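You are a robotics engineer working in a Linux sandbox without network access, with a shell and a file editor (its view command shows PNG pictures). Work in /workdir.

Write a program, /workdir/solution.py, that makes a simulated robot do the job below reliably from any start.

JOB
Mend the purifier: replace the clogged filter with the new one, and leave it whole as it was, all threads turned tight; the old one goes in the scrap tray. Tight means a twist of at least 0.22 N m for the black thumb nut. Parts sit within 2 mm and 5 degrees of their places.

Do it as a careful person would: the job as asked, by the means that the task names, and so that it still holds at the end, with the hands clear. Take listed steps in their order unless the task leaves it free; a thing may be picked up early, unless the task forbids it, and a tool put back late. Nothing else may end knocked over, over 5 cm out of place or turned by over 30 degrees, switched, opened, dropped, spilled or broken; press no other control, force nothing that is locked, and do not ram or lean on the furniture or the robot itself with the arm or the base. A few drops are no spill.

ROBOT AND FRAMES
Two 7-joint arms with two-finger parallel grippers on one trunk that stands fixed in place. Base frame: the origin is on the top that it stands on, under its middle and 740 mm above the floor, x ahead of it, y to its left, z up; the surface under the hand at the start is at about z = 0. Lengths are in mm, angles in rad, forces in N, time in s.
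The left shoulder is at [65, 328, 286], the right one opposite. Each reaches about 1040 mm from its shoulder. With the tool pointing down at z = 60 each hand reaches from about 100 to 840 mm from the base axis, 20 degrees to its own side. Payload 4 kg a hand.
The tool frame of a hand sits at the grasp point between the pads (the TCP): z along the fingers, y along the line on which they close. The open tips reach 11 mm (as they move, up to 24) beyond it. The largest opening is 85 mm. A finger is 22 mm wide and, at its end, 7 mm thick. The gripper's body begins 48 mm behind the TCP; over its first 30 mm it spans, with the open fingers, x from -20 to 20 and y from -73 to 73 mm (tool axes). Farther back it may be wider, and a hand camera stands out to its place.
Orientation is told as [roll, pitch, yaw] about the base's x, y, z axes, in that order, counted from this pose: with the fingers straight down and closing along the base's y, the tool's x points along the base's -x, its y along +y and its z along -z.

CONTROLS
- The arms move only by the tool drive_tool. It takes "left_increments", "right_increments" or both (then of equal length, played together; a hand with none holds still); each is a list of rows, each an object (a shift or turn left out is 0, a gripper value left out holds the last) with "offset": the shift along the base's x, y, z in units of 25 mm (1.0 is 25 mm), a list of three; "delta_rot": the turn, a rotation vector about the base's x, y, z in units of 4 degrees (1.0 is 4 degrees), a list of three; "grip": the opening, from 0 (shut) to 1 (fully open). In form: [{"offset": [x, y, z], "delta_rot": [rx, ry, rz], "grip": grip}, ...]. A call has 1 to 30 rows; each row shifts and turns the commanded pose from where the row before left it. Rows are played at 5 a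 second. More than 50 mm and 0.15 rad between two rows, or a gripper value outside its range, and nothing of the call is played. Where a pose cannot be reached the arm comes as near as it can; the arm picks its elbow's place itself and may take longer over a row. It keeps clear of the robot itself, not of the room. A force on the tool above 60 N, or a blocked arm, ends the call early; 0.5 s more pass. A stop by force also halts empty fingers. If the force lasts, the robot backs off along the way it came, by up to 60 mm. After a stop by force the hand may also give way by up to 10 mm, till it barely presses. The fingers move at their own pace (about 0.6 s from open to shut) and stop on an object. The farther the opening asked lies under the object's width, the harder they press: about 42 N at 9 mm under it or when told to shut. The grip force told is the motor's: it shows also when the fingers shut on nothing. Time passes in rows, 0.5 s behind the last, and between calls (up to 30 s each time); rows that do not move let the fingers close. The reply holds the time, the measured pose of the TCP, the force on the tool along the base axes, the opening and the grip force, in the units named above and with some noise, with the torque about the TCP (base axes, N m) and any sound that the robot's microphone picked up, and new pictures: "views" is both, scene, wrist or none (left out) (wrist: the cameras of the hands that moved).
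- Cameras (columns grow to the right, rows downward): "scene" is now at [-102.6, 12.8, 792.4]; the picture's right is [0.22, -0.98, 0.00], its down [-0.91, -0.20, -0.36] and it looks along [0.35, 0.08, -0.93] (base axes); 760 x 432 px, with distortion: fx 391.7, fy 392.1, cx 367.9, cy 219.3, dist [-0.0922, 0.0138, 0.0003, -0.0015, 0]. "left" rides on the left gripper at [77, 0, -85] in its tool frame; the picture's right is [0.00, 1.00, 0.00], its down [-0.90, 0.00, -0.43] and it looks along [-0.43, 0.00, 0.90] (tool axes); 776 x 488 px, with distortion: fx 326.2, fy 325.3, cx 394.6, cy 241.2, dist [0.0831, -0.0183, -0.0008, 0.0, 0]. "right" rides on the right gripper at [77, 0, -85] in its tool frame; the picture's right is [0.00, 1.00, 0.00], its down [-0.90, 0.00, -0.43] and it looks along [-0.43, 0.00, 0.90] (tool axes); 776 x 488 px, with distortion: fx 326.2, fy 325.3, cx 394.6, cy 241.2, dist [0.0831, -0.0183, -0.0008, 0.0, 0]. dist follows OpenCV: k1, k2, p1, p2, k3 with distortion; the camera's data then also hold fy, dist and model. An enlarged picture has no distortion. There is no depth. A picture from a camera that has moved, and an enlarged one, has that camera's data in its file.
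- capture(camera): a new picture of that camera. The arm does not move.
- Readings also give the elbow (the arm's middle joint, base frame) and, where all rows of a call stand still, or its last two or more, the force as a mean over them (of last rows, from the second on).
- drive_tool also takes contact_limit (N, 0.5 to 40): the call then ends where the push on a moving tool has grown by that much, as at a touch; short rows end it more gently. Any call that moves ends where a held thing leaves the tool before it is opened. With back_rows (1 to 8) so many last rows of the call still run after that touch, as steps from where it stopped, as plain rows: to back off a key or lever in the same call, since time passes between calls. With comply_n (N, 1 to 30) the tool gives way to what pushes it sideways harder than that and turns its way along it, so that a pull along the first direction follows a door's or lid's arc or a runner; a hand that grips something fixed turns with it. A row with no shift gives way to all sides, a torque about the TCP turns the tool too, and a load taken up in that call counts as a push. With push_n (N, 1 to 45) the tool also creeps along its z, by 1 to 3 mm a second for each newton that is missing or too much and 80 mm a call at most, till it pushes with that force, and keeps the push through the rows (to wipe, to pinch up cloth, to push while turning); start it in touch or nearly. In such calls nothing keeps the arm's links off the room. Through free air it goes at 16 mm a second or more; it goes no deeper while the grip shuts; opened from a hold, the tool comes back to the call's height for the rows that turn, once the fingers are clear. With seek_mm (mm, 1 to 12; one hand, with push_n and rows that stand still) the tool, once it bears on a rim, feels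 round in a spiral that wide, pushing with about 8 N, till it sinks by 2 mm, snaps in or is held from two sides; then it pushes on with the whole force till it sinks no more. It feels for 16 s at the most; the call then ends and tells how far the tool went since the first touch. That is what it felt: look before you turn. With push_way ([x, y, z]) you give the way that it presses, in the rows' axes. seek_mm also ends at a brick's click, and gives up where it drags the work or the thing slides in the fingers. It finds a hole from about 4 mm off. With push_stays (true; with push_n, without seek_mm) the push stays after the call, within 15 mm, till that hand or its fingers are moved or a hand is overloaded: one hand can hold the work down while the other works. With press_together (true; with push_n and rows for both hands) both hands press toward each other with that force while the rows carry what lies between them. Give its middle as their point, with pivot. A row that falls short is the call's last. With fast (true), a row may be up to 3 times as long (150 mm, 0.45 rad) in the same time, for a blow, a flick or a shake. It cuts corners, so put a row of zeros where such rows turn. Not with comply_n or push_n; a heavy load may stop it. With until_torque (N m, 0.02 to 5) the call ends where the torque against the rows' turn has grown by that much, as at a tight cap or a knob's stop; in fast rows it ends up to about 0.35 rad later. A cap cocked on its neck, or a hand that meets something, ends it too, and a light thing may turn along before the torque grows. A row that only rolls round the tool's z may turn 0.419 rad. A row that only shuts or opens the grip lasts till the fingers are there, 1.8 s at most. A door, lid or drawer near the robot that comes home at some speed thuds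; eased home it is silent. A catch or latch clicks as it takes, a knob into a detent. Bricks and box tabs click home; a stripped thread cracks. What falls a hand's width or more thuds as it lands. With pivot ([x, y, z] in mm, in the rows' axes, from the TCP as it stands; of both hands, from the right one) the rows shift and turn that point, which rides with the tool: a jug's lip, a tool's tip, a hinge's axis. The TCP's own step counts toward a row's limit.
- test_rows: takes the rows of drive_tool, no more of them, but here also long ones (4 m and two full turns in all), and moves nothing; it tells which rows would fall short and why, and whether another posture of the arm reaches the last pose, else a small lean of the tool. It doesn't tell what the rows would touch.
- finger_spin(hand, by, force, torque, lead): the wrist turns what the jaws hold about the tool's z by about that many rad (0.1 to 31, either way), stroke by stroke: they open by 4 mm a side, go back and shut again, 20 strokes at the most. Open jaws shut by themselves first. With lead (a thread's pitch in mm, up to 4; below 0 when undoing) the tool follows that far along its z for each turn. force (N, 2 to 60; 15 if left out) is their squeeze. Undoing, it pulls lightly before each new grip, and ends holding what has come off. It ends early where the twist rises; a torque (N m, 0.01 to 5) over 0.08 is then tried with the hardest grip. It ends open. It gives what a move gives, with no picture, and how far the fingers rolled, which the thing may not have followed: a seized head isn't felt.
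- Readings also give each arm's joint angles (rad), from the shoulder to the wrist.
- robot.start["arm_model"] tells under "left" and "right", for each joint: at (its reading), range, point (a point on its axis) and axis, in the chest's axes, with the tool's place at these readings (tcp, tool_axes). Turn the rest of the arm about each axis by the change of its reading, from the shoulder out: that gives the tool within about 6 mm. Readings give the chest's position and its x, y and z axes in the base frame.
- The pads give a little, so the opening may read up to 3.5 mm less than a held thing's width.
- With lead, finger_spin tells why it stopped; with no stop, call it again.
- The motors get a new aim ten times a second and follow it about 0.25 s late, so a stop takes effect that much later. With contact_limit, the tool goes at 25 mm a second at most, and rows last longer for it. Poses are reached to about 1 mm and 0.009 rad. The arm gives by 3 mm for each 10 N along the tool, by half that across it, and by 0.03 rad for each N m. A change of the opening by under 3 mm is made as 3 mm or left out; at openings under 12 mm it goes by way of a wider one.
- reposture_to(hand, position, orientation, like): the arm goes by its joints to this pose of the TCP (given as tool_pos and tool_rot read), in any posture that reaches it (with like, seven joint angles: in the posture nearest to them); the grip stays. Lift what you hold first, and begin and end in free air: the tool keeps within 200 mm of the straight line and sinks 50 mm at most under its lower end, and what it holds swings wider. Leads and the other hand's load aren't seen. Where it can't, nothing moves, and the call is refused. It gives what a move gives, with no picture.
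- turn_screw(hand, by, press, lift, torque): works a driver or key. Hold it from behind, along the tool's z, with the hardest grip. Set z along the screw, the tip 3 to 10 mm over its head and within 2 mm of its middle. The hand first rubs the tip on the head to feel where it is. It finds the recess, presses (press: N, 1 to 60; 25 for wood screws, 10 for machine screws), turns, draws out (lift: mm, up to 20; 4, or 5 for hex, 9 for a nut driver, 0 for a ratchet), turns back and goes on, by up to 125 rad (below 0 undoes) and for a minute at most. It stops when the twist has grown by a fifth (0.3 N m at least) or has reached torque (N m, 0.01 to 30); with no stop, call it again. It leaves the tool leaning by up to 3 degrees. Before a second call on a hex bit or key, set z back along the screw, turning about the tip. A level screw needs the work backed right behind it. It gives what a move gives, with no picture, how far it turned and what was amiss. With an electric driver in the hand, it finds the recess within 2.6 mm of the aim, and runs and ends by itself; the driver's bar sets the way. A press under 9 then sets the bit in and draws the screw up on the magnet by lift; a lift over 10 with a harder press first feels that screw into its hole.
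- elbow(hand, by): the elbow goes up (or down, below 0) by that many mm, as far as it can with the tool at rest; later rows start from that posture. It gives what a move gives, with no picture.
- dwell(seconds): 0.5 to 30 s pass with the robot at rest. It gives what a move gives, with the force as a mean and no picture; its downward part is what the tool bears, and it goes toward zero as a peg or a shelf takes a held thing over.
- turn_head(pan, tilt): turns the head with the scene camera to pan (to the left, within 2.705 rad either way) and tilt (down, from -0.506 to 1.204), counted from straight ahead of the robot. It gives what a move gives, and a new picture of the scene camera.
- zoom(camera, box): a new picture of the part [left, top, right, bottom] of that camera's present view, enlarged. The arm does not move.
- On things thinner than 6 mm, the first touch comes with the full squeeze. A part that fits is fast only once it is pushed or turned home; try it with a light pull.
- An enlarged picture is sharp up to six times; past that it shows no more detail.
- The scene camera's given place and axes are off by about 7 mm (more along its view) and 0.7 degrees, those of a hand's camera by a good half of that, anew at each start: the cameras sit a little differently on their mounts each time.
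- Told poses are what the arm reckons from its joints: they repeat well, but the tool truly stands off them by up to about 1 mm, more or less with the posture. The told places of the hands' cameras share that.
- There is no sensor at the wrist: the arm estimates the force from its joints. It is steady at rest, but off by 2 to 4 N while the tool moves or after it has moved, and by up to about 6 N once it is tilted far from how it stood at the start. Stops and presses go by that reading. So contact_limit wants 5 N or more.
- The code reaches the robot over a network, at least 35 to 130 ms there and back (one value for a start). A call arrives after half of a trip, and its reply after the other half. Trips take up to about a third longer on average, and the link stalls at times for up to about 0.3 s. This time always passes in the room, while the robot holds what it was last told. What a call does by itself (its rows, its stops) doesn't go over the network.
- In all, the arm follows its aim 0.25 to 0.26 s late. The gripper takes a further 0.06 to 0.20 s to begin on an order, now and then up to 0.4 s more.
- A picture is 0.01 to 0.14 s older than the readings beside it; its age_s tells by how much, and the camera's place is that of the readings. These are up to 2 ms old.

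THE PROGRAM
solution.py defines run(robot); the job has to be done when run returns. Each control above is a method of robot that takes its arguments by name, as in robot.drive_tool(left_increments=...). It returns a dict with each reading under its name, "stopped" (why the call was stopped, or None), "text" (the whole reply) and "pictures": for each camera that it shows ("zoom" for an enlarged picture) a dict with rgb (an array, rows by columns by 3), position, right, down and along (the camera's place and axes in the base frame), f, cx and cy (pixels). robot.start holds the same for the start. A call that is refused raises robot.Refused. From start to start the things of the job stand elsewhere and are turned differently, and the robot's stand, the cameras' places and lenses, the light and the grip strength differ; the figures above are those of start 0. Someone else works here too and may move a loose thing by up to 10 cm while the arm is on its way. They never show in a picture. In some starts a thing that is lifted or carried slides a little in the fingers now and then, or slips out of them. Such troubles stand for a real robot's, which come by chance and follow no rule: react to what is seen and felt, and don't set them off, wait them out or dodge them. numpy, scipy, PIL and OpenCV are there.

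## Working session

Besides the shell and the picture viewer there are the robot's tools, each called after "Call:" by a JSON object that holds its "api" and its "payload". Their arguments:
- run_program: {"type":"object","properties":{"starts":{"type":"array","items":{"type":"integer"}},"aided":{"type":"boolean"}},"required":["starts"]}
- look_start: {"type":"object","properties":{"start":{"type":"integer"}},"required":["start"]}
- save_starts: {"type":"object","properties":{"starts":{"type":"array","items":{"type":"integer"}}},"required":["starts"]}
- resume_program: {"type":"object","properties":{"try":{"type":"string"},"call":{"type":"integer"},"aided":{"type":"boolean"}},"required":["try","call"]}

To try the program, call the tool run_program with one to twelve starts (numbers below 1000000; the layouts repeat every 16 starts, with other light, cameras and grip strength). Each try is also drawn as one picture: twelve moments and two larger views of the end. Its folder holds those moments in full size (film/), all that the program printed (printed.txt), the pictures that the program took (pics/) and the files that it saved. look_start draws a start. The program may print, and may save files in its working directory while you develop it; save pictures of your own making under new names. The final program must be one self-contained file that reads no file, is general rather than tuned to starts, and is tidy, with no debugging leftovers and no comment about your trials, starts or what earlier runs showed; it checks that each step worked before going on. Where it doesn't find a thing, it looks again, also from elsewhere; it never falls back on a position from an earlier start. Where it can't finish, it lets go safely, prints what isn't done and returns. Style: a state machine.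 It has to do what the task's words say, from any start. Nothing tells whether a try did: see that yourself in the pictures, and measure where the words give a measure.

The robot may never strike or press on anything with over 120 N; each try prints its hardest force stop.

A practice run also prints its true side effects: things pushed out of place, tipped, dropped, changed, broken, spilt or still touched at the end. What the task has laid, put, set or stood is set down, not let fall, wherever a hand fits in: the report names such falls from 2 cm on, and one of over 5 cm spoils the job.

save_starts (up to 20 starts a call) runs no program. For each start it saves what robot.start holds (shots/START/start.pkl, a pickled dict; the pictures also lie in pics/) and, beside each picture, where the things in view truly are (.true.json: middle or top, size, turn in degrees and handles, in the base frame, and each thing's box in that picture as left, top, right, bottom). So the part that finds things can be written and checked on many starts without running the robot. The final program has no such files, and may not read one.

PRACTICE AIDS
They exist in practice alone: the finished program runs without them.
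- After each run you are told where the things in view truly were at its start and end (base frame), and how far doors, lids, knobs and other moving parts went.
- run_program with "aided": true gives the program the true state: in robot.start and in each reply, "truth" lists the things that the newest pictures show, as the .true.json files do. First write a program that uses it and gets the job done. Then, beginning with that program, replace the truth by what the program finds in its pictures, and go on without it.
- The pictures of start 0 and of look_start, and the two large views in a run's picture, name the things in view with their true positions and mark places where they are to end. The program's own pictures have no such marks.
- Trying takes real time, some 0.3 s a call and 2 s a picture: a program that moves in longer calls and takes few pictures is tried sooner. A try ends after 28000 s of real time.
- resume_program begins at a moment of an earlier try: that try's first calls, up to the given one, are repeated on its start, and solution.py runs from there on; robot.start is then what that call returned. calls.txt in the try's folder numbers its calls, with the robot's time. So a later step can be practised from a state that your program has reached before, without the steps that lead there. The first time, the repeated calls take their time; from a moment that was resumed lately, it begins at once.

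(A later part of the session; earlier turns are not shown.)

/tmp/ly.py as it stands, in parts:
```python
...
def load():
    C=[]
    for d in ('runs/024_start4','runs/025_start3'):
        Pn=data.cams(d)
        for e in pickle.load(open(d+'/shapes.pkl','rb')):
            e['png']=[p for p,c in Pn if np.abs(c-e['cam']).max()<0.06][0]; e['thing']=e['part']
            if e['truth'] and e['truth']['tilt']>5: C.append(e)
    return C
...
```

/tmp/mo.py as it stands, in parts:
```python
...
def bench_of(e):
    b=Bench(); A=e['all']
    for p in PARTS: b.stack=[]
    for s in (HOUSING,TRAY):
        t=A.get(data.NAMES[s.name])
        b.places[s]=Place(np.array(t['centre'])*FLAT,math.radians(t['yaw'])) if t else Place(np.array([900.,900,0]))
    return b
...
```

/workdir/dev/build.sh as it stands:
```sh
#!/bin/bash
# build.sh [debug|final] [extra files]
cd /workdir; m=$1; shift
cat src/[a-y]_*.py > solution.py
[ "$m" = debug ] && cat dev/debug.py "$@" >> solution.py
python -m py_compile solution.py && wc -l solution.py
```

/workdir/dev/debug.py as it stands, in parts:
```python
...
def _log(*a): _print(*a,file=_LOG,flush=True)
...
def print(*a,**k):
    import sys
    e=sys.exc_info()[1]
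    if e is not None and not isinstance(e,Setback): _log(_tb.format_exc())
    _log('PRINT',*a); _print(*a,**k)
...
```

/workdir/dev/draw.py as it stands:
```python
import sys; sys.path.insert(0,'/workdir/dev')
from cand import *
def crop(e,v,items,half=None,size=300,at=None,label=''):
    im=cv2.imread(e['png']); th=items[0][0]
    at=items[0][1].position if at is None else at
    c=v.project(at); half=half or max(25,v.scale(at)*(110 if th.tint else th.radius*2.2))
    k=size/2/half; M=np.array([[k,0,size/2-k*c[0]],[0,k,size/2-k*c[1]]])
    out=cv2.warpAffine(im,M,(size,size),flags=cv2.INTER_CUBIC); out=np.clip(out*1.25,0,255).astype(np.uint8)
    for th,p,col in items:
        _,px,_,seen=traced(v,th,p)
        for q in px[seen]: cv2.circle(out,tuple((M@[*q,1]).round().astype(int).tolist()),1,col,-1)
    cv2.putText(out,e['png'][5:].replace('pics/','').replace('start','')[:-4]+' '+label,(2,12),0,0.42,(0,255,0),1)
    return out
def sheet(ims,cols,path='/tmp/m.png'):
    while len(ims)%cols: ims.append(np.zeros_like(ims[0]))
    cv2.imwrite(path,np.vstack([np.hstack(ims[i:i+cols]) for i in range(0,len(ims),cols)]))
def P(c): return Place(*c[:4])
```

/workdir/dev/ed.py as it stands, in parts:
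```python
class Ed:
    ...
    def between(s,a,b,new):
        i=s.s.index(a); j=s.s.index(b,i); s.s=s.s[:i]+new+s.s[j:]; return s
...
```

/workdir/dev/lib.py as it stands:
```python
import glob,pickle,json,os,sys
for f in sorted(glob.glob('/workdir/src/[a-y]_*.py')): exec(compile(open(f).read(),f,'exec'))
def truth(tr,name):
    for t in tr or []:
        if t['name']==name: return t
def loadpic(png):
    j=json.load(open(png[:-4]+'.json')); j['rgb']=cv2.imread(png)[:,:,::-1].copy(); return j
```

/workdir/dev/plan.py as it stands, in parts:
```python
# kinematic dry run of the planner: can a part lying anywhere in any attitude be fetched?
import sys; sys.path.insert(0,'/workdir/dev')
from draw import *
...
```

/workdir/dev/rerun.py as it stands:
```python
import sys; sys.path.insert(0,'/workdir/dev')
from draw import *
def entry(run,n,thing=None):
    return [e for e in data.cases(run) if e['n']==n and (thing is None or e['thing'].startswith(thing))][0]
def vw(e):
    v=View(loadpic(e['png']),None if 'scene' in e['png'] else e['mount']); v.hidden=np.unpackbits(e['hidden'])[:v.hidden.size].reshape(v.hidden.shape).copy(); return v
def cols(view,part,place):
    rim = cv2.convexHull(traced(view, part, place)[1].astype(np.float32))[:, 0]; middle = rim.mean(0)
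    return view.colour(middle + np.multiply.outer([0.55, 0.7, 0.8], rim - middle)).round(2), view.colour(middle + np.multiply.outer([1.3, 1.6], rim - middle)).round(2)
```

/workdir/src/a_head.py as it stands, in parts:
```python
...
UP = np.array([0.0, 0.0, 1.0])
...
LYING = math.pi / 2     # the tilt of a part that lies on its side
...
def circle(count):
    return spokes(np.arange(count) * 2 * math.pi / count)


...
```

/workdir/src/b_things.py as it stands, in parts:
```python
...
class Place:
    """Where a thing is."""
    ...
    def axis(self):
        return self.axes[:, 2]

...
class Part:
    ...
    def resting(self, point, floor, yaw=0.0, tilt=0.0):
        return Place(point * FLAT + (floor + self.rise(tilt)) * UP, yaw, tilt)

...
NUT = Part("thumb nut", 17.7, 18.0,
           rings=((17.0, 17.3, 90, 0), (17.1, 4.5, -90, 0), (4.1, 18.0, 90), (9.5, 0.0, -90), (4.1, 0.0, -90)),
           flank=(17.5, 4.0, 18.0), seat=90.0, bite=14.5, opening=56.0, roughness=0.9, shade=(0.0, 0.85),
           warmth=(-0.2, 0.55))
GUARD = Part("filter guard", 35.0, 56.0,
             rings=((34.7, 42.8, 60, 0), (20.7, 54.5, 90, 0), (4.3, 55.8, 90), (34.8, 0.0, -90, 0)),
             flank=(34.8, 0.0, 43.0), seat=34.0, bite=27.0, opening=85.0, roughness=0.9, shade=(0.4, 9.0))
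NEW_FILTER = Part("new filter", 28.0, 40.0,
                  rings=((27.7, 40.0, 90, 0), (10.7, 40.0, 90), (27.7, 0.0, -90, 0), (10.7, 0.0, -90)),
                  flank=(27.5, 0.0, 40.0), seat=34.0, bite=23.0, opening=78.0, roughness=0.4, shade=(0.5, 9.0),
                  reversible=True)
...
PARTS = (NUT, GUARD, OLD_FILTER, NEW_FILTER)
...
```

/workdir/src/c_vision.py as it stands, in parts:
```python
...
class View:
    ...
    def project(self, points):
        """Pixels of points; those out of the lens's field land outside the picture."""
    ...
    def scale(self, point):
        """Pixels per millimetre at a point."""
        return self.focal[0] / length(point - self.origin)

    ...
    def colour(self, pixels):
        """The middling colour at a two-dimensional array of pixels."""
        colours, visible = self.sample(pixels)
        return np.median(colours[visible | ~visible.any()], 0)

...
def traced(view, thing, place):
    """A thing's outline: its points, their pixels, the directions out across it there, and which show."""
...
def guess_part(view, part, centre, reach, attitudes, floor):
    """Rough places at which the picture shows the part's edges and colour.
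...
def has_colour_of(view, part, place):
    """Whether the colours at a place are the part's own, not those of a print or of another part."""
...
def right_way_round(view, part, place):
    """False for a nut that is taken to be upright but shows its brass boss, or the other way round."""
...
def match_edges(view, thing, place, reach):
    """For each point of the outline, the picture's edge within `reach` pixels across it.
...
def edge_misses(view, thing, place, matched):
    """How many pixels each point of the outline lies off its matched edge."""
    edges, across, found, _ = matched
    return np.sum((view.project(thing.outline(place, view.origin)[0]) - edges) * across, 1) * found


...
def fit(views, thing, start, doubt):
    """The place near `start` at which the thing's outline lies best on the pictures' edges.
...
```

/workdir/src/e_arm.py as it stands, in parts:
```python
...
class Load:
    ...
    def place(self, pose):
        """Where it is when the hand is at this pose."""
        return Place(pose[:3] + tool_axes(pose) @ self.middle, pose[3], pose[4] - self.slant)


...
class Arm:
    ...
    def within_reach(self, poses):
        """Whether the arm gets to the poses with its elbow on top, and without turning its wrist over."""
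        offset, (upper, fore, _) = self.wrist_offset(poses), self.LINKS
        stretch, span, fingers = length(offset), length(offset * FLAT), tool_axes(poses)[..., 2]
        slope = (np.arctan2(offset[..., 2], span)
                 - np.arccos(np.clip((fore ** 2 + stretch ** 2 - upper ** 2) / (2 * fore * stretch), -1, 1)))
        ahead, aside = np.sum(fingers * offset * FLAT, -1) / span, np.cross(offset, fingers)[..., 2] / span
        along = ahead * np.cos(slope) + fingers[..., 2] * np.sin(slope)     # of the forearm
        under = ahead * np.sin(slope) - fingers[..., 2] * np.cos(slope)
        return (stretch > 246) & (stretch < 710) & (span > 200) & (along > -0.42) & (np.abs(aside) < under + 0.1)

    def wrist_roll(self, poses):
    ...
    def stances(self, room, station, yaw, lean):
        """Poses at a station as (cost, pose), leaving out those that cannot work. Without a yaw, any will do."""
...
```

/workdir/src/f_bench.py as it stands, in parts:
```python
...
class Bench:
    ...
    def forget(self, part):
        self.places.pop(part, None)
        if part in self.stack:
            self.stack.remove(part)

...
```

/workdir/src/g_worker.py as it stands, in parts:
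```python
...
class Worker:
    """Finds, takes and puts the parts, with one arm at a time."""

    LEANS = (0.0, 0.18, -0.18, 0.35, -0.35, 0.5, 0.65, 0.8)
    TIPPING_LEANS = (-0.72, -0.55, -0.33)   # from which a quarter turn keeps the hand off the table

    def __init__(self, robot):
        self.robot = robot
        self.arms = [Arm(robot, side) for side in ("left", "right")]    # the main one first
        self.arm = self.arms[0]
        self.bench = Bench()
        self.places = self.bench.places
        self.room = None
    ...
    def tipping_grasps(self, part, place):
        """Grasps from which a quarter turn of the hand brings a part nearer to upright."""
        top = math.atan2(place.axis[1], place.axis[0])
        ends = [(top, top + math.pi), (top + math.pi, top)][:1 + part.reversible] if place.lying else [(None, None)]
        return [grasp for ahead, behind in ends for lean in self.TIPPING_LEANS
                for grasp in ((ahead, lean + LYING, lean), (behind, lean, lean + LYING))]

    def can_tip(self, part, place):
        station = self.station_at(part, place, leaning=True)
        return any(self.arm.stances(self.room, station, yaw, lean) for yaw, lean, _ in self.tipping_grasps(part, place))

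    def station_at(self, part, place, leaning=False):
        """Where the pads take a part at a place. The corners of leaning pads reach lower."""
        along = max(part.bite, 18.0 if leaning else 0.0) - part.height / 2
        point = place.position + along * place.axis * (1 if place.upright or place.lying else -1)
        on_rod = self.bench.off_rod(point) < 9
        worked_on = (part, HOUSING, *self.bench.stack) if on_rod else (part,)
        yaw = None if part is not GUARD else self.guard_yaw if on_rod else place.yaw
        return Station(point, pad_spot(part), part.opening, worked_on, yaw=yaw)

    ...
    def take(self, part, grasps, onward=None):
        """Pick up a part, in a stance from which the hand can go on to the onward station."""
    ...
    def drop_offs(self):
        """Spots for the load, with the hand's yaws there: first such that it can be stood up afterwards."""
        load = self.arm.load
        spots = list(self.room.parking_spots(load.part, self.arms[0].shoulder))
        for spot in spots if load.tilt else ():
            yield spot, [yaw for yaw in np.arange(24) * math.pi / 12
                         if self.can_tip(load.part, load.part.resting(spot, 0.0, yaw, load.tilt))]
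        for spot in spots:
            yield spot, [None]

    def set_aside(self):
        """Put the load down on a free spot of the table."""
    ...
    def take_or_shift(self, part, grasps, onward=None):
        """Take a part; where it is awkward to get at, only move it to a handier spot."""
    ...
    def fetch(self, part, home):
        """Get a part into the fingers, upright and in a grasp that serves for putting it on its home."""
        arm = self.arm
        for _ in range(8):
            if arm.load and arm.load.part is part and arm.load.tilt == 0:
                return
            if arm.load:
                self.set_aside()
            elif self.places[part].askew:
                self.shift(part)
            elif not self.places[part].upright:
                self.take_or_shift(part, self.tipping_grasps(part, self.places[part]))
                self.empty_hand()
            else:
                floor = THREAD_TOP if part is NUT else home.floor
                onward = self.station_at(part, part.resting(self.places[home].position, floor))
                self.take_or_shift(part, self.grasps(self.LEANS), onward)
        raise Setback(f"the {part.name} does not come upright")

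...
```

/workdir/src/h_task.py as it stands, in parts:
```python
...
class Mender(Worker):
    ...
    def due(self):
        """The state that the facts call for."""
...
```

```bash
cd /workdir; python - <<'E'
import sys; sys.path.insert(0,'/workdir/dev'); from ed import Ed
with Ed('src/e_arm.py') as e:
    e.rep('''        return (stretch > 246) & (stretch < 710) & (span > 200) & (along > -0.42) & (np.abs(aside) < under + 0.1)
''','''        return ((stretch > 246) & (stretch < 710) & (span > 200)
                & (along > -0.42) & (under > np.minimum(np.abs(aside) - 0.1, 0.25)))
''')
with Ed('src/g_worker.py') as e:
    e.rep('''    def can_tip(self, part, place):
        station = self.station_at(part, place, leaning=True)
        return any(self.arm.stances(self.room, station, yaw, lean) for yaw, lean, _ in self.tipping_grasps(part, place))
''','''    def can_tip(self, part, place):
        station = self.station_at(part, place, leaning=True)
        return any(self.arm.stances(self.room, station, *grasp[:2]) for grasp in self.tipping_grasps(part, place))

    def can_put_down(self, part, lean):
        stations = (self.station_at(part, part.resting(spot, 0.0)) for spot in self.parking_spots(part))
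        return sum(bool(self.arm.stances(self.room, station, None, lean)) for station in stations) > 2

    def parking_spots(self, part):
        return list(self.room.parking_spots(part, self.arms[0].shoulder))
''')
    e.rep('''spots = list(self.room.parking_spots(load.part, self.arms[0].shoulder))''','''spots = self.parking_spots(load.part)''')
    e.rep('''                self.take_or_shift(part, self.tipping_grasps(part, self.places[part]))
''','''                grasps = self.tipping_grasps(part, self.places[part])
                self.take_or_shift(part, [grasp for grasp in grasps if self.can_put_down(part, grasp[2])])
''')
E
dev/build.sh final; time python dev/plan.py 1 1
```

```text
1805 solution.py
0 filter guard 90 [  56. -153.] H [221.  65.] aside 43 no way for the left hand to [337.0, 248.0, 35.0]
2 filter guard 180 [333. 166.] H [196.  82.] aside 55 no way for the left hand to [98.0, 189.0, 35.0]
2 filter guard 90 [271. -29.] H [196.  82.] aside 29 no way for the left hand to [98.0, 189.0, 35.0]
4 thumb nut 90 [145. 200.] H [220. 106.] aside 23 no way for the left hand to [144.0, 205.0, 18.0]
2 new filter 90 [123. 165.] H [196.  82.] aside 7 no way for the left hand to [126.0, 165.0, 28.0]
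5 filter guard 90 [295. 264.] H [255.  60.] aside 100 no way for the left hand to [295.0, 263.0, 35.0]
6 thumb nut 90 [ -1. 258.] H [211.  64.] aside 203 no way for the left hand to [-3.0, 263.0, 18.0]
6 new filter 90 [ 182. -140.] H [211.  64.] aside 8 no way for the left hand to [182.0, -137.0, 28.0]
7 thumb nut 90 [249. 256.] H [209.  70.] aside 103 no way for the left hand to [238.0, 256.0, 18.0]
10 thumb nut 90 [ 134. -178.] H [170. -97.] aside 8 no way for the right hand to [129.0, -180.0, 18.0]
10 new filter 90 [ -42. -257.] H [170. -97.] aside 18 no way for the right hand to [-42.0, -254.0, 28.0]
12 filter guard 180 [ 55. 131.] H [167.  60.] aside 33 no way for the left hand to [63.0, 177.0, 35.0]
14 filter guard 90 [-106. -317.] H [  79. -155.] aside 129 no way for the right hand to [-106.0, -317.0, 35.0]
15 thumb nut 90 [191. 340.] H [ 79. 183.] aside 107 no way for the left hand to [186.0, 341.0, 18.0]
14 new filter 90 [ -79. -244.] H [  79. -155.] aside 76 no way for the right hand to [-77.0, -246.0, 28.0]
('clogged filter', 0) {'ok0': 15, 'ok1': 1}
('filter guard', 0) {'ok0': 16}
('filter guard', 90) {'FAIL': 4, 'ok0': 11, 'ok1': 1}
('filter guard', 180) {'FAIL': 2, 'ok0': 14}
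('new filter', 90) {'FAIL': 4, 'ok0': 8, 'ok1': 4}
('thumb nut', 0) {'ok0': 16}
('thumb nut', 90) {'FAIL': 5, 'ok0': 10, 'ok1': 1}
('thumb nut', 180) {'ok0': 12, 'ok1': 4}
real	4m27.874s
user	8m43.294s
sys	0m2.139s
```

```bash
cd /workdir; python - <<'E'
import sys; sys.path.insert(0,'/workdir/dev'); from ed import Ed
with Ed('src/g_worker.py') as e:
    e.between('''    def can_put_down(''','''    def station_at(''','')
    e.rep('''spots = self.parking_spots(load.part)''','''spots = list(self.room.parking_spots(load.part, self.arms[0].shoulder))''')
    e.rep('''                grasps = self.tipping_grasps(part, self.places[part])
                self.take_or_shift(part, [grasp for grasp in grasps if self.can_put_down(part, grasp[2])])
''','''                self.take_or_shift(part, self.tipping_grasps(part, self.places[part]))
''')
    e.between('''        top = math.atan2(place.axis[1]''','''    def can_tip(''','''        tops = [math.atan2(place.axis[1], place.axis[0]) + end * math.pi for end in range(1 + part.reversible)]
        return [(top + math.pi * (lean < 0) if place.lying else None, lean, lean - math.copysign(LYING, lean))
                for top in tops for lean in self.TIPPING_LEANS]

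''')
    e.rep('''    TIPPING_LEANS = (-0.72, -0.55, -0.33)   # from which''','''    TIPPING_LEANS = (-0.72, 0.85, 1.02, 1.24)   # from which''')
E
dev/build.sh final; time python dev/plan.py 1 1
```

```text
1796 solution.py
2 new filter 90 [123. 165.] H [196.  82.] aside 7 no way for the left hand to [126.0, 165.0, 28.0]
4 thumb nut 90 [145. 200.] H [220. 106.] aside 23 no way for the left hand to [144.0, 205.0, 18.0]
5 filter guard 90 [295. 264.] H [255.  60.] aside 100 no way for the left hand to [295.0, 263.0, 35.0]
6 thumb nut 90 [ -1. 258.] H [211.  64.] aside 203 no way for the left hand to [-3.0, 263.0, 18.0]
6 new filter 90 [ 182. -140.] H [211.  64.] aside 8 no way for the left hand to [182.0, -137.0, 28.0]
7 thumb nut 180 [251. 162.] H [209.  70.] aside 20 no way for the left hand to [238.0, 256.0, 18.0]
10 thumb nut 90 [ 134. -178.] H [170. -97.] aside 8 no way for the right hand to [129.0, -180.0, 18.0]
10 new filter 90 [ -42. -257.] H [170. -97.] aside 18 no way for the right hand to [-42.0, -254.0, 28.0]
14 filter guard 90 [-106. -317.] H [  79. -155.] aside 129 no way for the right hand to [-106.0, -317.0, 35.0]
14 new filter 90 [ -79. -244.] H [  79. -155.] aside 76 no way for the right hand to [-77.0, -246.0, 28.0]
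15 thumb nut 90 [191. 340.] H [ 79. 183.] aside 107 no way for the left hand to [186.0, 341.0, 18.0]
('clogged filter', 0) {'ok0': 15, 'ok1': 1}
('filter guard', 0) {'ok0': 16}
('filter guard', 90) {'FAIL': 2, 'ok0': 14}
('filter guard', 180) {'ok0': 16}
('new filter', 90) {'FAIL': 4, 'ok0': 11, 'ok1': 1}
('thumb nut', 0) {'ok0': 16}
('thumb nut', 90) {'FAIL': 4, 'ok0': 12}
('thumb nut', 180) {'FAIL': 1, 'ok0': 12, 'ok1': 3}
real	1m53.792s
user	3m33.692s
sys	0m1.754s
```

```bash
cd /workdir; cat > dev/x_tip.py <<'E'

# ---- practice only: lay parts on their sides and forget them, to exercise finding and righting
import random as _rnd
_DONE=set()
def _sab(name,part):
    f=getattr(Mender,name)
    def g(s):
        if part not in _DONE:
            _DONE.add(part); _log('DROP: tipping',part.name)
            s.can_tip=lambda *a:False
            try: s.take(part,s.tipping_grasps(part,s.places[part])); s.set_aside()
            finally: del s.can_tip
            s.bench.forget(part); return s.due()
        return f(s)
    setattr(Mender,name,g)
_sab('fit_new_filter',NEW_FILTER); _sab('fit_guard',GUARD); _sab('fit_nut',NUT)
E
dev/build.sh debug dev/x_tip.py
```

```text
1891 solution.py
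```

Call:
{"api": "run_program", "payload": {"starts": [15,13,2], "aided": true}}

```text
start 15: the program ran to its end; ended at 1287 s after 506 calls; force stops 0; side effects: none; picture: runs/040_start15/film.png
truly, at the start (base frame, mm): blue purifier housing middle [72.0, 187.0, 51.0], turned -111.0 degrees; new filter middle [228.0, 146.0, 20.0], turned -20.0 degrees; steel filter guard middle [72.0, 187.0, 62.0], turned -111.0 degrees; black thumb nut middle [72.0, 187.0, 99.0], turned -111.0 degrees; scrap top [137.0, -24.0, 4.0], turned 82.0 degrees; leaflet middle [466.0, 720.0, 133.0], turned -90.0 degrees; leaflet middle [461.0, 107.0, 133.0], turned -110.0 degrees; small white push button middle [303.0, 480.0, 18.0], turned -90.0 degrees; blue push button middle [228.0, 515.0, 18.0], turned -90.0 degrees; wooden controller case middle [178.0, 720.0, 29.0], turned -90.0 degrees; yellow push button middle [228.0, 445.0, 18.0], turned -90.0 degrees; scrap tray middle [137.0, -24.0, 18.0], turned 82.0 degrees; yellow push button middle [68.0, 515.0, 18.0], turned -90.0 degrees; steel joystick unit middle [248.0, 955.0, 36.0], turned -85.0 degrees
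truly, at the end (base frame, mm): blue purifier housing middle [79.0, 190.0, 51.0], turned -113.0 degrees; new filter middle [79.0, 190.0, 54.0], turned -20.0 degrees; steel filter guard middle [79.0, 190.0, 62.0], turned -68.0 degrees; black thumb nut middle [79.0, 190.0, 99.0], turned 64.0 degrees; clogged filter middle [137.0, -24.0, 24.0], turned -113.0 degrees; scrap top [137.0, -24.0, 4.0], turned 82.0 degrees; scrap tray middle [137.0, -24.0, 18.0], turned 82.0 degrees; blue push button middle [148.0, 445.0, 18.0], turned -90.0 degrees; yellow push button middle [228.0, 445.0, 18.0], turned -90.0 degrees; yellow push button middle [68.0, 515.0, 18.0], turned -90.0 degrees; red push button middle [148.0, 515.0, 18.0], turned -90.0 degrees; leaflet middle [461.0, 107.0, 133.0], turned -110.0 degrees; blue push button middle [228.0, 515.0, 18.0], turned -90.0 degrees; small white push button middle [303.0, 480.0, 18.0], turned -90.0 degrees
Setback while trying to undo the thumb nut: the hand was stopped at the nut
Setback while trying to put the new filter on: no way for the right hand to [227.0, 145.0, 23.0]
Setback while trying to put the guard back: the filter guard is not in sight
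Setback while trying to put the thumb nut back: the thumb nut has moved
Setback while trying to run the thumb nut down its thread: no way for the left hand to [77.0, 189.0, 107.0]
Setback while trying to run the thumb nut down its thread: the thumb nut is not in sight
The thumb nut took a twist of about 0.46 N m.
The purifier is mended.

start 13: the program ran to its end; ended at 982 s after 462 calls; force stops 0; side effects: none; picture: runs/040_start13/film.png
truly, at the start (base frame, mm): blue purifier housing middle [159.0, -130.0, 51.0], turned 100.0 degrees; new filter middle [6.0, -201.0, 20.0], turned -140.0 degrees; steel filter guard middle [159.0, -130.0, 62.0], turned 100.0 degrees; black thumb nut middle [159.0, -130.0, 99.0], turned 100.0 degrees; clogged filter middle [159.0, -130.0, 54.0], turned 100.0 degrees; scrap top [93.0, 137.0, 4.0], turned 87.0 degrees
truly, at the end (base frame, mm): blue purifier housing middle [161.0, -130.0, 51.0], turned 100.0 degrees; new filter middle [160.0, -131.0, 54.0], turned 144.0 degrees; steel filter guard middle [160.0, -131.0, 62.0], turned -58.0 degrees; black thumb nut middle [161.0, -130.0, 99.0], turned 49.0 degrees; clogged filter middle [93.0, 137.0, 24.0], turned 102.0 degrees; scrap top [93.0, 137.0, 4.0], turned 87.0 degrees; scrap tray middle [93.0, 137.0, 18.0], turned 87.0 degrees; leaflet middle [-182.0, -189.0, 133.0], turned 82.0 degrees
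Setback while trying to put the new filter on: the new filter has slipped out of the fingers
Setback while trying to put the guard back: the filter guard has slipped out of the fingers
The thumb nut took a twist of about 0.54 N m.
The purifier is mended.

start 2: the program ran to its end; ended at 989 s after 447 calls; force stops 0; side effects: none; picture: runs/040_start2/film.png
truly, at the start (base frame, mm): blue purifier housing middle [184.0, 72.0, 51.0], turned -76.0 degrees; new filter middle [235.0, 265.0, 20.0], turned -33.0 degrees; steel filter guard middle [184.0, 72.0, 62.0], turned -76.0 degrees; black thumb nut middle [184.0, 72.0, 99.0], turned -76.0 degrees; clogged filter middle [184.0, 72.0, 54.0], turned -76.0 degrees; scrap top [152.0, -122.0, 4.0], turned -62.0 degrees; leaflet middle [467.0, 30.0, 133.0], turned -92.0 degrees; scrap tray middle [152.0, -122.0, 18.0], turned -62.0 degrees; small white push button middle [303.0, 530.0, 18.0], turned -90.0 degrees; yellow push button middle [228.0, 495.0, 18.0], turned -90.0 degrees
truly, at the end (base frame, mm): blue purifier housing middle [187.0, 73.0, 51.0], turned -77.0 degrees; new filter middle [186.0, 73.0, 54.0], turned -34.0 degrees; steel filter guard middle [187.0, 73.0, 62.0], turned -89.0 degrees; black thumb nut middle [187.0, 73.0, 99.0], turned 72.0 degrees; clogged filter middle [150.0, -122.0, 24.0], turned -77.0 degrees; scrap top [152.0, -122.0, 4.0], turned -62.0 degrees; scrap tray middle [152.0, -122.0, 18.0], turned -62.0 degrees; leaflet middle [467.0, 30.0, 133.0], turned -92.0 degrees
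Setback while trying to put the new filter on: no way for the right hand to [238.0, 270.0, 23.0]
Setback while trying to recover from a setback: the right arm did not fold (stopped (right hand): the arm was blocked (upper arm on something outside); the commanded pose is now the measured one)
Setback while trying to put the thumb nut back: the thumb nut is not in sight
The thumb nut took a twist of about 0.49 N m.
The purifier is mended.
```

```bash
cd /workdir; c(){ grep -v "  test ok" runs/$1/log.txt | grep -B${3:-8} -A${4:-0} -m1 "$2" | cut -c1-${5:-210}; echo; }; c 040_start15 "stopped at the nut" 24; c 040_start2 "did not fold" 10 8
```

```text
29 t54 drive_ r 5r [78 182.5 239.6] [-0 0 0.24] F [-0.3 0.5 0] Mz -0.04 gap 85.2 q7 1.7 E [107 -115 645]   
30 capt H[72 187]z0y-111 F[228 146]z0y-20 G[72 187]z34y-111 N[72 187]z90y-111 T[137 -24]z0y82
   FIND purifier housing r130 [70 180.2 0] yaw 68 tilt 0 sup 1.00 n1 err [-2 -6.8 0] 0.4s
   CAL [ 6.3  3.5 -1.5] [-0.01  0.12 -0.49] [ 71.8 186.9   0. ] 0.61
===== undo_nut ['clogged filter', 'filter guard', 'thumb nut']
31   test right hand would fall short: row 10, 12 (row 10: the arm would meet the other arm; short by 5.0 mm and 0.017 rad; another posture 
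32   test right hand would fall short: row 10, 11, 12, 13, 15, 16, 17 (row 10: the arm would meet the other arm; short by 5.0 mm and 0.035 r
33   test right hand would fall short: row 10, 11, 12, 13, 15, 16, 17 (row 10: the arm would meet the other arm; short by 4.0 mm and 0.017 r
35 t58 drive_ r 9r [112.5 143.1 222.7] [0 -0 -0.88] F [-0.9 2.1 -1.4] Mz 0.09 gap 56.4 q7 0.8 E [86 -142 661]   
36 t61 drive_ r 9r [147.1 102.7 206.9] [-0 0 -2] F [0.1 0.9 -1.3] Mz 0.07 gap 56.4 q7 -0.1 E [68 -160 671]   
37 t63 drive_ r 9r [69.7 186.5 163.7] [0 -0 -2.38] F [-0.7 1.2 1.4] Mz -0.02 gap 56.4 q7 -0.6 E [23 -84 625]   
38 capt H[72 187]z0y-111 F[228 146]z0y-20 G[72 187]z34y-111 N[72 187]z90y-111 T[137 -24]z0y82
   FIND purifier housing r16 [72 187.8 0] yaw 69 tilt 0 sup 1.00 n1 err [-0 0.8 0] 0.1s
   RES observe 0.95
39 t64 elbow r by=400 [70.2 186.7 163.9] [-0 -0 -2.38] F [-0.2 0.1 1] Mz -0.02 gap 56.4 q7 -0.6 E [23 -84 625]   
40 t65 drive_ r 1r [70.1 187.3 143.8] [-0 -0 -2.38] F [-0.5 1.8 0.1] Mz 0.11 gap 56.4 q7 -0.6 E [23 -75 619]   
41 t65 drive_ r 1r [71.2 187.5 144.9] [-0 -0 -2.38] F [-0.9 2.3 0.1] Mz 0.02 gap 56.4 q7 -0.6 E [24 -76 619]   
42 t66 drive_ r 1r [72.3 187.5 145] [-0 -0 -2.38] F [0 1.4 -0.1] Mz 0.13 gap 56.4 q7 -0.6 E [24 -76 619]   
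43 t69 drive_ r 10r contact_limit=10.0 [71.9 187.5 118.7] [-0 -0 -2.38] F [-1.1 0.4 0.1] Mz 0.06 gap 56.4 q7 -0.6 E [24 -64 610]   
44 t70 drive_ r 1r [72.4 187.2 119] [-0 -0 -2.38] F [0.1 -3 2.1] Mz 0.07 gap 35.5 q7 -0.6 E [25 -64 610]   
45 t71 drive_ r 2r push_n=8.0 [72.4 187.2 118.9] [-0 -0 -2.38] F [-0.1 -4.7 7] Mz 0.08 gap 35.5 q7 -0.6 E [25 -64 610]   
46 t72 drive_ r 2r push_n=8.0 [72.3 187.2 118.9] [0 -0 -2.33] F [1.3 -3 6.5] Mz -0.08 gap 35.5 q7 -0.6 E [26 -64 610]   
47 t73 drive_ r 2r push_n=8.0 [72.3 187.3 118.9] [0 -0 -2.29] F [0.4 -4.7 6.6] Mz -0.15 gap 35.5 q7 -0.5 E [28 -64 611]   
48 t75 drive_ r 2r push_n=8.0 [76.5 187.5 119.3] [-0.01 -0 -2.26] F [0.7 0.8 -6.9] Mz 0.02 gap 35.5 q7 -0.2 E [-46 -55 586]  STOP stopped in row 1 (right hand): the arm was blocked (forearm on the robot's body)
PRINT Setback while trying to undo the thumb nut: the hand was stopped at the nut

DROP: tipping new filter
119   test right hand would fall short: row 12, 13, 16 (row 12: the arm would meet the other arm; short by 7.0 mm and 0.0 rad; another postur
120   test right hand would fall short: row 12, 13, 16 (row 12: the arm would meet the other arm; short by 7.0 mm and 0.0 rad; another postur
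121   test right hand would fall short: row 12, 13, 16 (row 12: the arm would meet the other arm; short by 7.0 mm and 0.0 rad; another postur
PRINT Setback while trying to put the new filter on: no way for the right hand to [238.0, 270.0, 23.0]
===== recover []
123 t364 drive_ r 5r [170.9 -13 239.7] [0.01 -0.09 -2.07] F [1.2 1.9 -1.2] Mz -0.14 gap 85.3 q7 -0.1 E [70 -242 697]   
124 t366 drive_ r 5r [185.7 73.9 300.1] [0 -0.01 -2.07] F [0 -0.3 -0.5] Mz -0.19 gap 85.3 q7 -0.1 E [73 -206 688]   
125 t367 drive_ r 4r [185.9 73.6 380.6] [0 -0 -2.07] F [2.7 1.9 -1.7] Mz -0.21 gap 85.3 q7 -0.1 E [71 -217 691]   
126 t371 repost r  [365.1 -173.7 560.3] [-0.1 0.46 -2.74] F [1.4 2 1.7] Mz 0.05 gap 85.3 q7 -0.0 E [-3 -381 699]  STOP stopped (right hand): the arm was blocked (upper arm on something outside); the commanded p
PRINT Setback while trying to recover from a setback: the right arm did not fold (stopped (right hand): the arm was blocked (upper arm on something outside); the commanded pose is now the measured one)
===== recover []
===== fit_new_filter []
129 t372 drive_ r 4r [341.4 -92.5 488.9] [0 0.38 -2.74] F [1 0.1 0.6] Mz 0.15 gap 78.5 q7 -0.4 E [28 -362 704]   
130 t374 drive_ r 4r [318 -11.9 416.8] [0 0.3 -2.74] F [2.2 0.1 1.9] Mz 0.12 gap 78.5 q7 -0.7 E [79 -319 706]   
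131 t376 drive_ r 4r [294.9 68.8 345.2] [0 0.21 -2.74] F [1.4 1.7 0.6] Mz 0.06 gap 78.5 q7 -0.9 E [132 -249 692]   
132 t377 drive_ r 4r [272.1 149.3 273.1] [0 0.13 -2.75] F [0.8 1.2 1.9] Mz 0.01 gap 78.5 q7 -1.0 E [171 -164 656]   
133 t378 drive_ r 4r [248.9 230.2 201.6] [0 0.05 -2.75] F [0.5 0.8 -0.7] Mz -0.06 gap 78.5 q7 -1.0 E [191 -74 593]   
134 t380 drive_ r 3r [236.4 270.6 165.5] [0 0 -2.74] F [0 0.6 1.3] Mz -0.08 gap 78.5 q7 -1.0 E [195 -32 550]   
```

```bash
cd /workdir; c(){ grep -v "  test " runs/$1/log.txt | grep -B${3:-8} -A${4:-0} -m1 "$2" | cut -c1-${5:-190}; echo; }; c 040_start15 "guard is not in sight" 14; c 040_start15 "nut has moved" 12;  c 040_start15 "nut is not in sight" 8; c 040_start2 "nut is not in sight" 12; grep -h MAKEOUT runs/040*/log.txt
```

```text
228 t613 elbow l by=400 [224.3 148.2 165.6] [0 0.86 1.07] F [0.5 -0.3 -0.7] Mz -0.12 gap 68.8 q7 2.8 E [236 383 664]   
229 capt H[77 188]z0y-113 F[77 189]z34y-20 G[222 144]z122y149TILT90 N[211 277]z0y-73 O[137 -24]z4y-113 T[137 -24]z0y82
   LOAD filter guard  err [0.3 0.5 -0.3] 90
230 t615 drive_ l 3r [224.1 148 93.1] [0 0.86 1.07] F [-0.8 -0.7 0.5] Mz -0.41 gap 68.8 q7 2.9 E [322 426 601]   
231 t616 drive_ l 2r [223.7 147.6 69.2] [0 0.86 1.07] F [0.7 -1.9 0.9] Mz -0.43 gap 68.8 q7 2.9 E [345 456 568]   
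232 t619 drive_ l 13r contact_limit=7.0 [224.1 147.8 37.6] [0 0.86 1.07] F [-0.3 0.6 1] Mz -0.08 gap 68.8 q7 2.7 E [365 520 504]  STOP stopped in row 13 (left hand): the force on the tool ch
   RES lower -1.5
233 t620 drive_ l 1r [224.2 147.9 37.6] [0 0.86 1.07] F [-0.2 0.9 0.9] Mz -0.08 gap 85.2 q7 2.7 E [365 521 504]   
234 t621 drive_ l 4r [223.6 148.1 122.4] [0 0.85 1.07] F [1.2 0.2 0.2] Mz -0.13 gap 85.2 q7 2.5 E [285 487 605]   
235 t622 drive_ l 3r [224.7 148.2 165.3] [0 0.85 1.07] F [1.4 -0.4 -0.5] Mz -0.31 gap 85.2 q7 2.5 E [235 468 643]   
236 t624 elbow l by=400 [224.4 148.1 165] [0 0.86 1.07] F [1.3 -0.4 -0.6] Mz -0.45 gap 85.2 q7 2.6 E [235 417 658]   
237 capt H[77 188]z0y-113 F[77 189]z34y-20 G[231 139]z-4y-29TILT90 N[211 277]z0y-73 O[137 -24]z4y-113 T[137 -24]z0y82
   FIND filter guard r16 none err None 0.2s
   FIND filter guard r130 none err None 1.2s
PRINT Setback while trying to put the guard back: the filter guard is not in sight

396 t842 drive_ l 4r [202.1 134.2 165.5] [0 -0.53 3] F [1.2 -0.9 -0.7] Mz 0.17 gap 56.4 q7 -0.3 E [183 219 673]   
397 t844 drive_ l 4r [201.2 131.4 165.6] [0 -0.43 2.52] F [2.8 1.6 -0.2] Mz 0.18 gap 56.4 q7 -0.1 E [161 213 677]   
398 t845 drive_ l 4r [201.2 129.9 165.2] [0 -0.35 2.15] F [3 0.5 -1.4] Mz 0.3 gap 56.4 q7 0.0 E [143 222 684]   
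399 capt H[77 188]z0y-113 F[77 189]z34y-20 G[77 188]z34y-67 N[198 133]z0y57 O[137 -24]z4y-113 T[137 -24]z0y82
   FIND thumb nut r16 [198.5 133.5 9] yaw -132 tilt 0 sup 0.58 n1 err [0.5 0.5 0] 0.2s
   RES observe 0.82
400 t847 drive_ l 7r [201.3 130.1 51.4] [0 -0.36 2.15] F [1.7 -0.5 -0.2] Mz 0.18 gap 56.4 q7 0.0 E [202 141 634]   
401 t848 drive_ l 1r [201.2 130.2 51.4] [0 -0.35 2.15] F [1.8 -0.5 -0.1] Mz 0.18 gap 56.4 q7 0.0 E [202 141 634]   
402 capt H[77 188]z0y-113 F[77 189]z34y-20 G[77 188]z34y-67 N[261 109]z0y62 O[137 -24]z4y-113 T[137 -24]z0y82
   FIND thumb nut r16 none err None 0.0s
   FIND thumb nut r130 [260.6 109.7 9] yaw -132 tilt 0 sup 0.74 n2 err [-0.4 0.7 0] 0.4s
   RES observe 66.5
PRINT Setback while trying to put the thumb nut back: the thumb nut has moved

450 t1142 drive_ r 1r [77.1 188 118.7] [-0 0 1.62] F [-0.1 3.1 0.8] Mz 0.13 gap 52.0 q7 -2.8 E [6 -62 606]   
451 t1142 drive_ r 1r [76.7 188.4 118.8] [-0 0 1.62] F [0.2 2.9 -0.1] Mz 0.14 gap 52.0 q7 -2.8 E [6 -62 606]   
452 t1207 finger r by=12.5 lead=1.25 force=12.0 torque=0.08 [78.5 190.1 119.7] [0.01 0.01 2.89] F [-0.2 1.5 -0.5] Mz 0.06 gap 52.0 q7 -1.7 E [59 -63 611] 7.749 STOP the twist at the wrist ro
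453 t1208 drive_ r 3r [78.4 190.3 165.7] [0 0.01 2.89] F [0.6 1.1 1.5] Mz 0.05 gap 52.0 q7 -1.7 E [59 -84 627]   
454 capt H[79 190]z0y-113 F[79 190]z34y-20 G[78 190]z34y-67 N[79 190]z90y90 O[137 -24]z4y-113 T[137 -24]z0y82
   FIND purifier housing r16 [79.2 190 0] yaw 67 tilt 0 sup 0.71 n1 err [0.2 -0 0] 0.3s
   RES observe 3.03
   RES nut_height None
PRINT Setback while trying to run the thumb nut down its thread: the thumb nut is not in sight

   RES observe 0.06
388 t717 drive_ r 3r [187.4 73.8 143.9] [0 -0.01 -2.06] F [1.4 0.8 1.6] Mz -0.05 gap 36.0 q7 -0.1 E [103 -144 661]   
389 t717 drive_ r 1r [186.6 73.3 145] [0 -0.01 -2.06] F [1.6 1.3 1.1] Mz -0.15 gap 36.0 q7 -0.1 E [102 -146 662]   
390 t720 drive_ r 11r contact_limit=7.0 [186.4 73.3 123.4] [0 -0.01 -2.06] F [0.9 1.9 -0.1] Mz -0.05 gap 36.0 q7 -0.1 E [105 -132 654]  STOP stopped in row 11 (right hand): the force on the 
   RES lower -0.0
391 t722 drive_ r 1r [186.5 73.2 123.4] [-0.01 -0.01 -2.06] F [0.8 0.6 0.9] Mz -0.16 gap 51.7 q7 -0.1 E [108 -133 655]   
392 t723 drive_ r 3r [186.6 73.9 165.4] [-0.01 -0.01 -2.06] F [-0.2 -0.7 -0.5] Mz -0.39 gap 51.7 q7 -0.1 E [102 -158 668]   
393 capt H[186 73]z0y-77 F[185 73]z34y-33 G[186 73]z34y-89 N[186 73]z98y93 O[150 -122]z4y-77 T[152 -122]z0y-62
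   FIND purifier housing r16 [186.2 72.7 0] yaw 13 tilt 0 sup 0.97 n1 err [0.2 -0.3 0] 0.3s
   RES observe 0.82
   FIND thumb nut r16 none err None 0.2s
   FIND thumb nut r130 none err None 1.0s
PRINT Setback while trying to put the thumb nut back: the thumb nut is not in sight

   MAKEOUT new filter [43 -162 0] [43.3 -163.1 28] yaw 139 tilt 90 sup 0.00 truth ([44.0, -162.0, 28.0], 90) 4.2s
   MAKEOUT new filter [34 -200 0] [67.1 -204 20] yaw 5 tilt 0 sup 0.00 truth ([67.0, -203.0, 20.0], 180) 2.4s
   MAKEOUT filter guard [228 114 0] [267 130.4 28] yaw 1 tilt -0 sup 0.00 truth ([268.0, 131.0, 28.0], 0) 7.4s
   MAKEOUT thumb nut [199 -261 0] [195.7 -262.6 17.7] yaw 19 tilt 90 sup 0.00 truth ([196.0, -261.0, 18.0], 90) 6.8s
   MAKEOUT filter guard [235 144 -0] [231.5 140.1 35] yaw 61 tilt 90 sup 0.00 truth ([231.0, 139.0, 35.0], 90) 7.6s
   MAKEOUT thumb nut [205 133 0] [202.1 130.3 17.7] yaw 48 tilt 90 sup 0.00 truth ([202.0, 130.0, 18.0], 90) 6.2s
   MAKEOUT thumb nut [81 189 0] [78.4 190.6 102.5] yaw -5 tilt 0 sup 0.00 truth ([79.0, 190.0, 99.0], 0) 5.7s
   MAKEOUT filter guard [258 -53 0] [258.6 -52.5 35] yaw 106 tilt 90 sup 0.00 truth ([258.0, -53.0, 35.0], 90) 6.7s
   MAKEOUT thumb nut [111 190 0] [110.8 189.1 17.7] yaw 18 tilt 90 sup 0.00 truth ([110.0, 189.0, 17.0], 90) 5.8s
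   MAKEOUT thumb nut [186 73 0] [186 72.9 102.5] yaw -1 tilt -0 sup 0.00 truth ([186.0, 73.0, 107.0], 0) 6.2s
```

```bash
cd /workdir; cat > /tmp/v.py <<'E'
import sys; sys.path.insert(0,'/workdir/dev')
from rerun import *
ims=[]
for a in sys.argv[1:]:
    run,n,name=a.split(':'); e=entry('runs/'+run,int(n)); th=[t for t in PARTS if name in t.name][0]; v=vw(e); t=e['all'][data.NAMES[th.name]]; im=np.clip(cv2.imread(e['png'])*1.4,0,255).astype(np.uint8); im[v.hidden>0]//=2
    tilt=math.radians(t['tilt']); best=None
    for yaw in (np.arange(12)*math.pi/6 if abs(math.sin(tilt))>0.1 else [0]):
        p=fit([v],th,Place(np.array(t['centre']),yaw,tilt),[8,8,.4,.3,1e-3])
        if best is None or p.support>best.support: best=p
    p=best; print(a,th.name,p.position.round(1),round(p.yaw,2),round(p.support,2),(has_colour_of(v,th,p),right_way_round(v,th,p),cols(v,th,p)))
    c=v.project(p.position); h=int(v.scale(p.position)*th.radius*1.8); k=200/h; M=np.array([[k,0,200-k*c[0]],[0,k,200-k*c[1]]]); im=cv2.warpAffine(im,M,(400,400),flags=cv2.INTER_CUBIC)
    sl=max(1,th.roughness*v.scale(p.position)); m=match_edges(v,th,p,2.5+2*(sl-1)); miss=edge_misses(v,th,p,m); px=traced(v,th,p)[1]
    for q,f,s,ms in zip(px,m[2],m[3],miss):
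        if s: cv2.circle(im,tuple((M@[*q,1]).round().astype(int).tolist()),2,(255,0,0) if not f else (0,255,0) if abs(ms)<sl else (0,255,255),-1)
    cv2.putText(im,a,(2,14),0,0.5,(0,255,0),1); ims.append(im)
sheet(ims,3)
E
python /tmp/v.py 040_start2:393:nut 040_start15:454:nut 040_start15:237:guard
```

```text
040_start2:393:nut thumb nut [186.6  73.2 107. ] -0.0 0.78 (np.True_, np.True_, (array([0.23, 0.22, 0.23], dtype=float32), array([0.73, 0.73, 0.78], dtype=float32)))
040_start15:454:nut thumb nut [ 79.3 190.   99. ] 0.06 0.66 (np.True_, np.True_, (array([0.57, 0.55, 0.54], dtype=float32), array([0.68, 0.8 , 1.1 ], dtype=float32)))
040_start15:237:guard filter guard [231.6 139.9  35. ] 1.08 0.48 (np.True_, True, (array([0.83, 0.84, 0.85], dtype=float32), array([1.2 , 1.19, 1.19], dtype=float32)))
```

View /tmp/m.png

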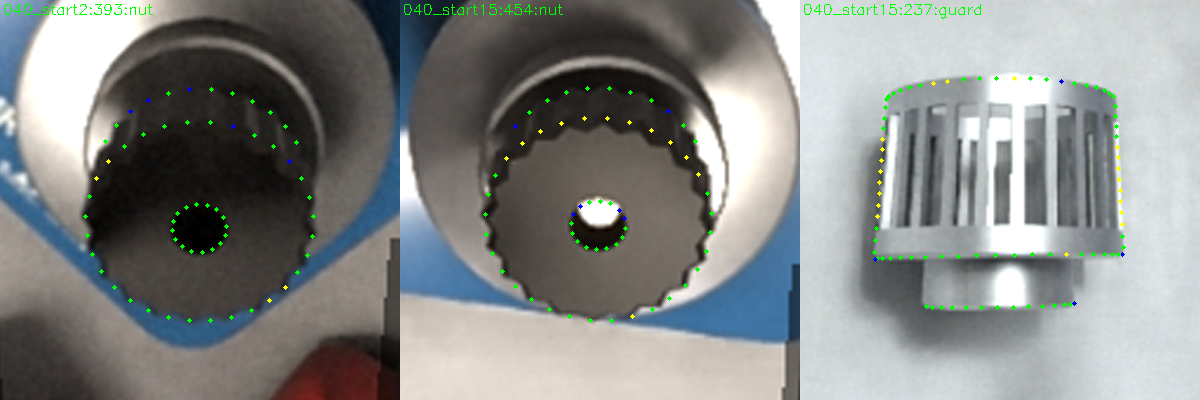

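```bash
cd /workdir; cat > /tmp/d.py <<'E'
import sys; sys.path.insert(0,'/workdir/dev'); sys.path.insert(0,'/tmp')
from mo import *
e=entry('runs/040_start2',393,'thumb'); v=vw(e); b=bench_of(e); print(e['centre'])
fl=partial(b.floor,NUT)
G=list(guess_part(v,NUT,e['centre'],16.,[(0,0)],fl)); print([(g.position.round(1),round(g.support,2)) for g in G])
for g in G:
    p=fit([v],NUT,g,[8,8,.4,1e-3,1e-3]); print(p.position.round(1),p.support,right_way_round(v,NUT,p), [v.colour(v.project(p.position + h * UP + r * circle(24)[None])) for r,h in ((6.8,9),(13.5,6))])
e=entry('runs/040_start15',454); v=vw(e); 
for h in (90,94,98,102):
    p=fit([v],NUT,NUT.resting(np.array([79.2,190,0]),h),[.3,.3,4,1e-3,1e-3]); print(p.position.round(1),p.support)
E
python /tmp/d.py
```

```text
[185.62974396  72.59487196 102.5       ]
[(array([185.6,  70.6, 102.5]), np.float64(0.64)), (array([189.6,  80.6, 102.5]), np.float64(0.45))]
[185.2  70.9 102.5] 0.710229448215258 False [array([0.2728185 , 0.25885415, 0.2564828 ], dtype=float32), array([0.18093319, 0.17851563, 0.17422047], dtype=float32)]
[191.5  81.8 102.5] 0.4925631597977181 True [array([0.1386565 , 0.12443441, 0.12123325], dtype=float32), array([0.194359  , 0.19205728, 0.18542916], dtype=float32)]
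[ 79.2 190.   98.8] 0.6544005116079507
[ 79.2 190.   99.1] 0.6677038865055798
[ 79.3 190.  100. ] 0.7278656256489094
[ 79.2 190.  110.4] 0.14172632267902743
```

```bash
cd /workdir; python - <<'E'
import glob,re,numpy as np
R=[]
for f in glob.glob('runs/03[2-9]*/log.txt')+glob.glob('runs/04*/log.txt'):
    for l in open(f):
        m=re.match(r'\s+FIND purifier housing r16 .* sup ([\d.]+) n\d+ err \[(\S+) (\S+) ',l)
        if m: R.append((float(m[1]),np.hypot(float(m[2]),float(m[3]))))
R=np.array(R)
for a,b in ((.5,.6),(.6,.75),(.75,.9),(.9,1.01)):
    m=(R[:,0]>=a)&(R[:,0]<b); print(a,b,m.sum(),np.percentile(R[m,1],[50,90,100]).round(2) if m.any() else '')
E
```

```text
0.5 0.6 0 
0.6 0.75 7 [1.02 1.14 1.22]
0.75 0.9 84 [0.72 1.33 1.77]
0.9 1.01 200 [0.95 1.63 2.05]
```

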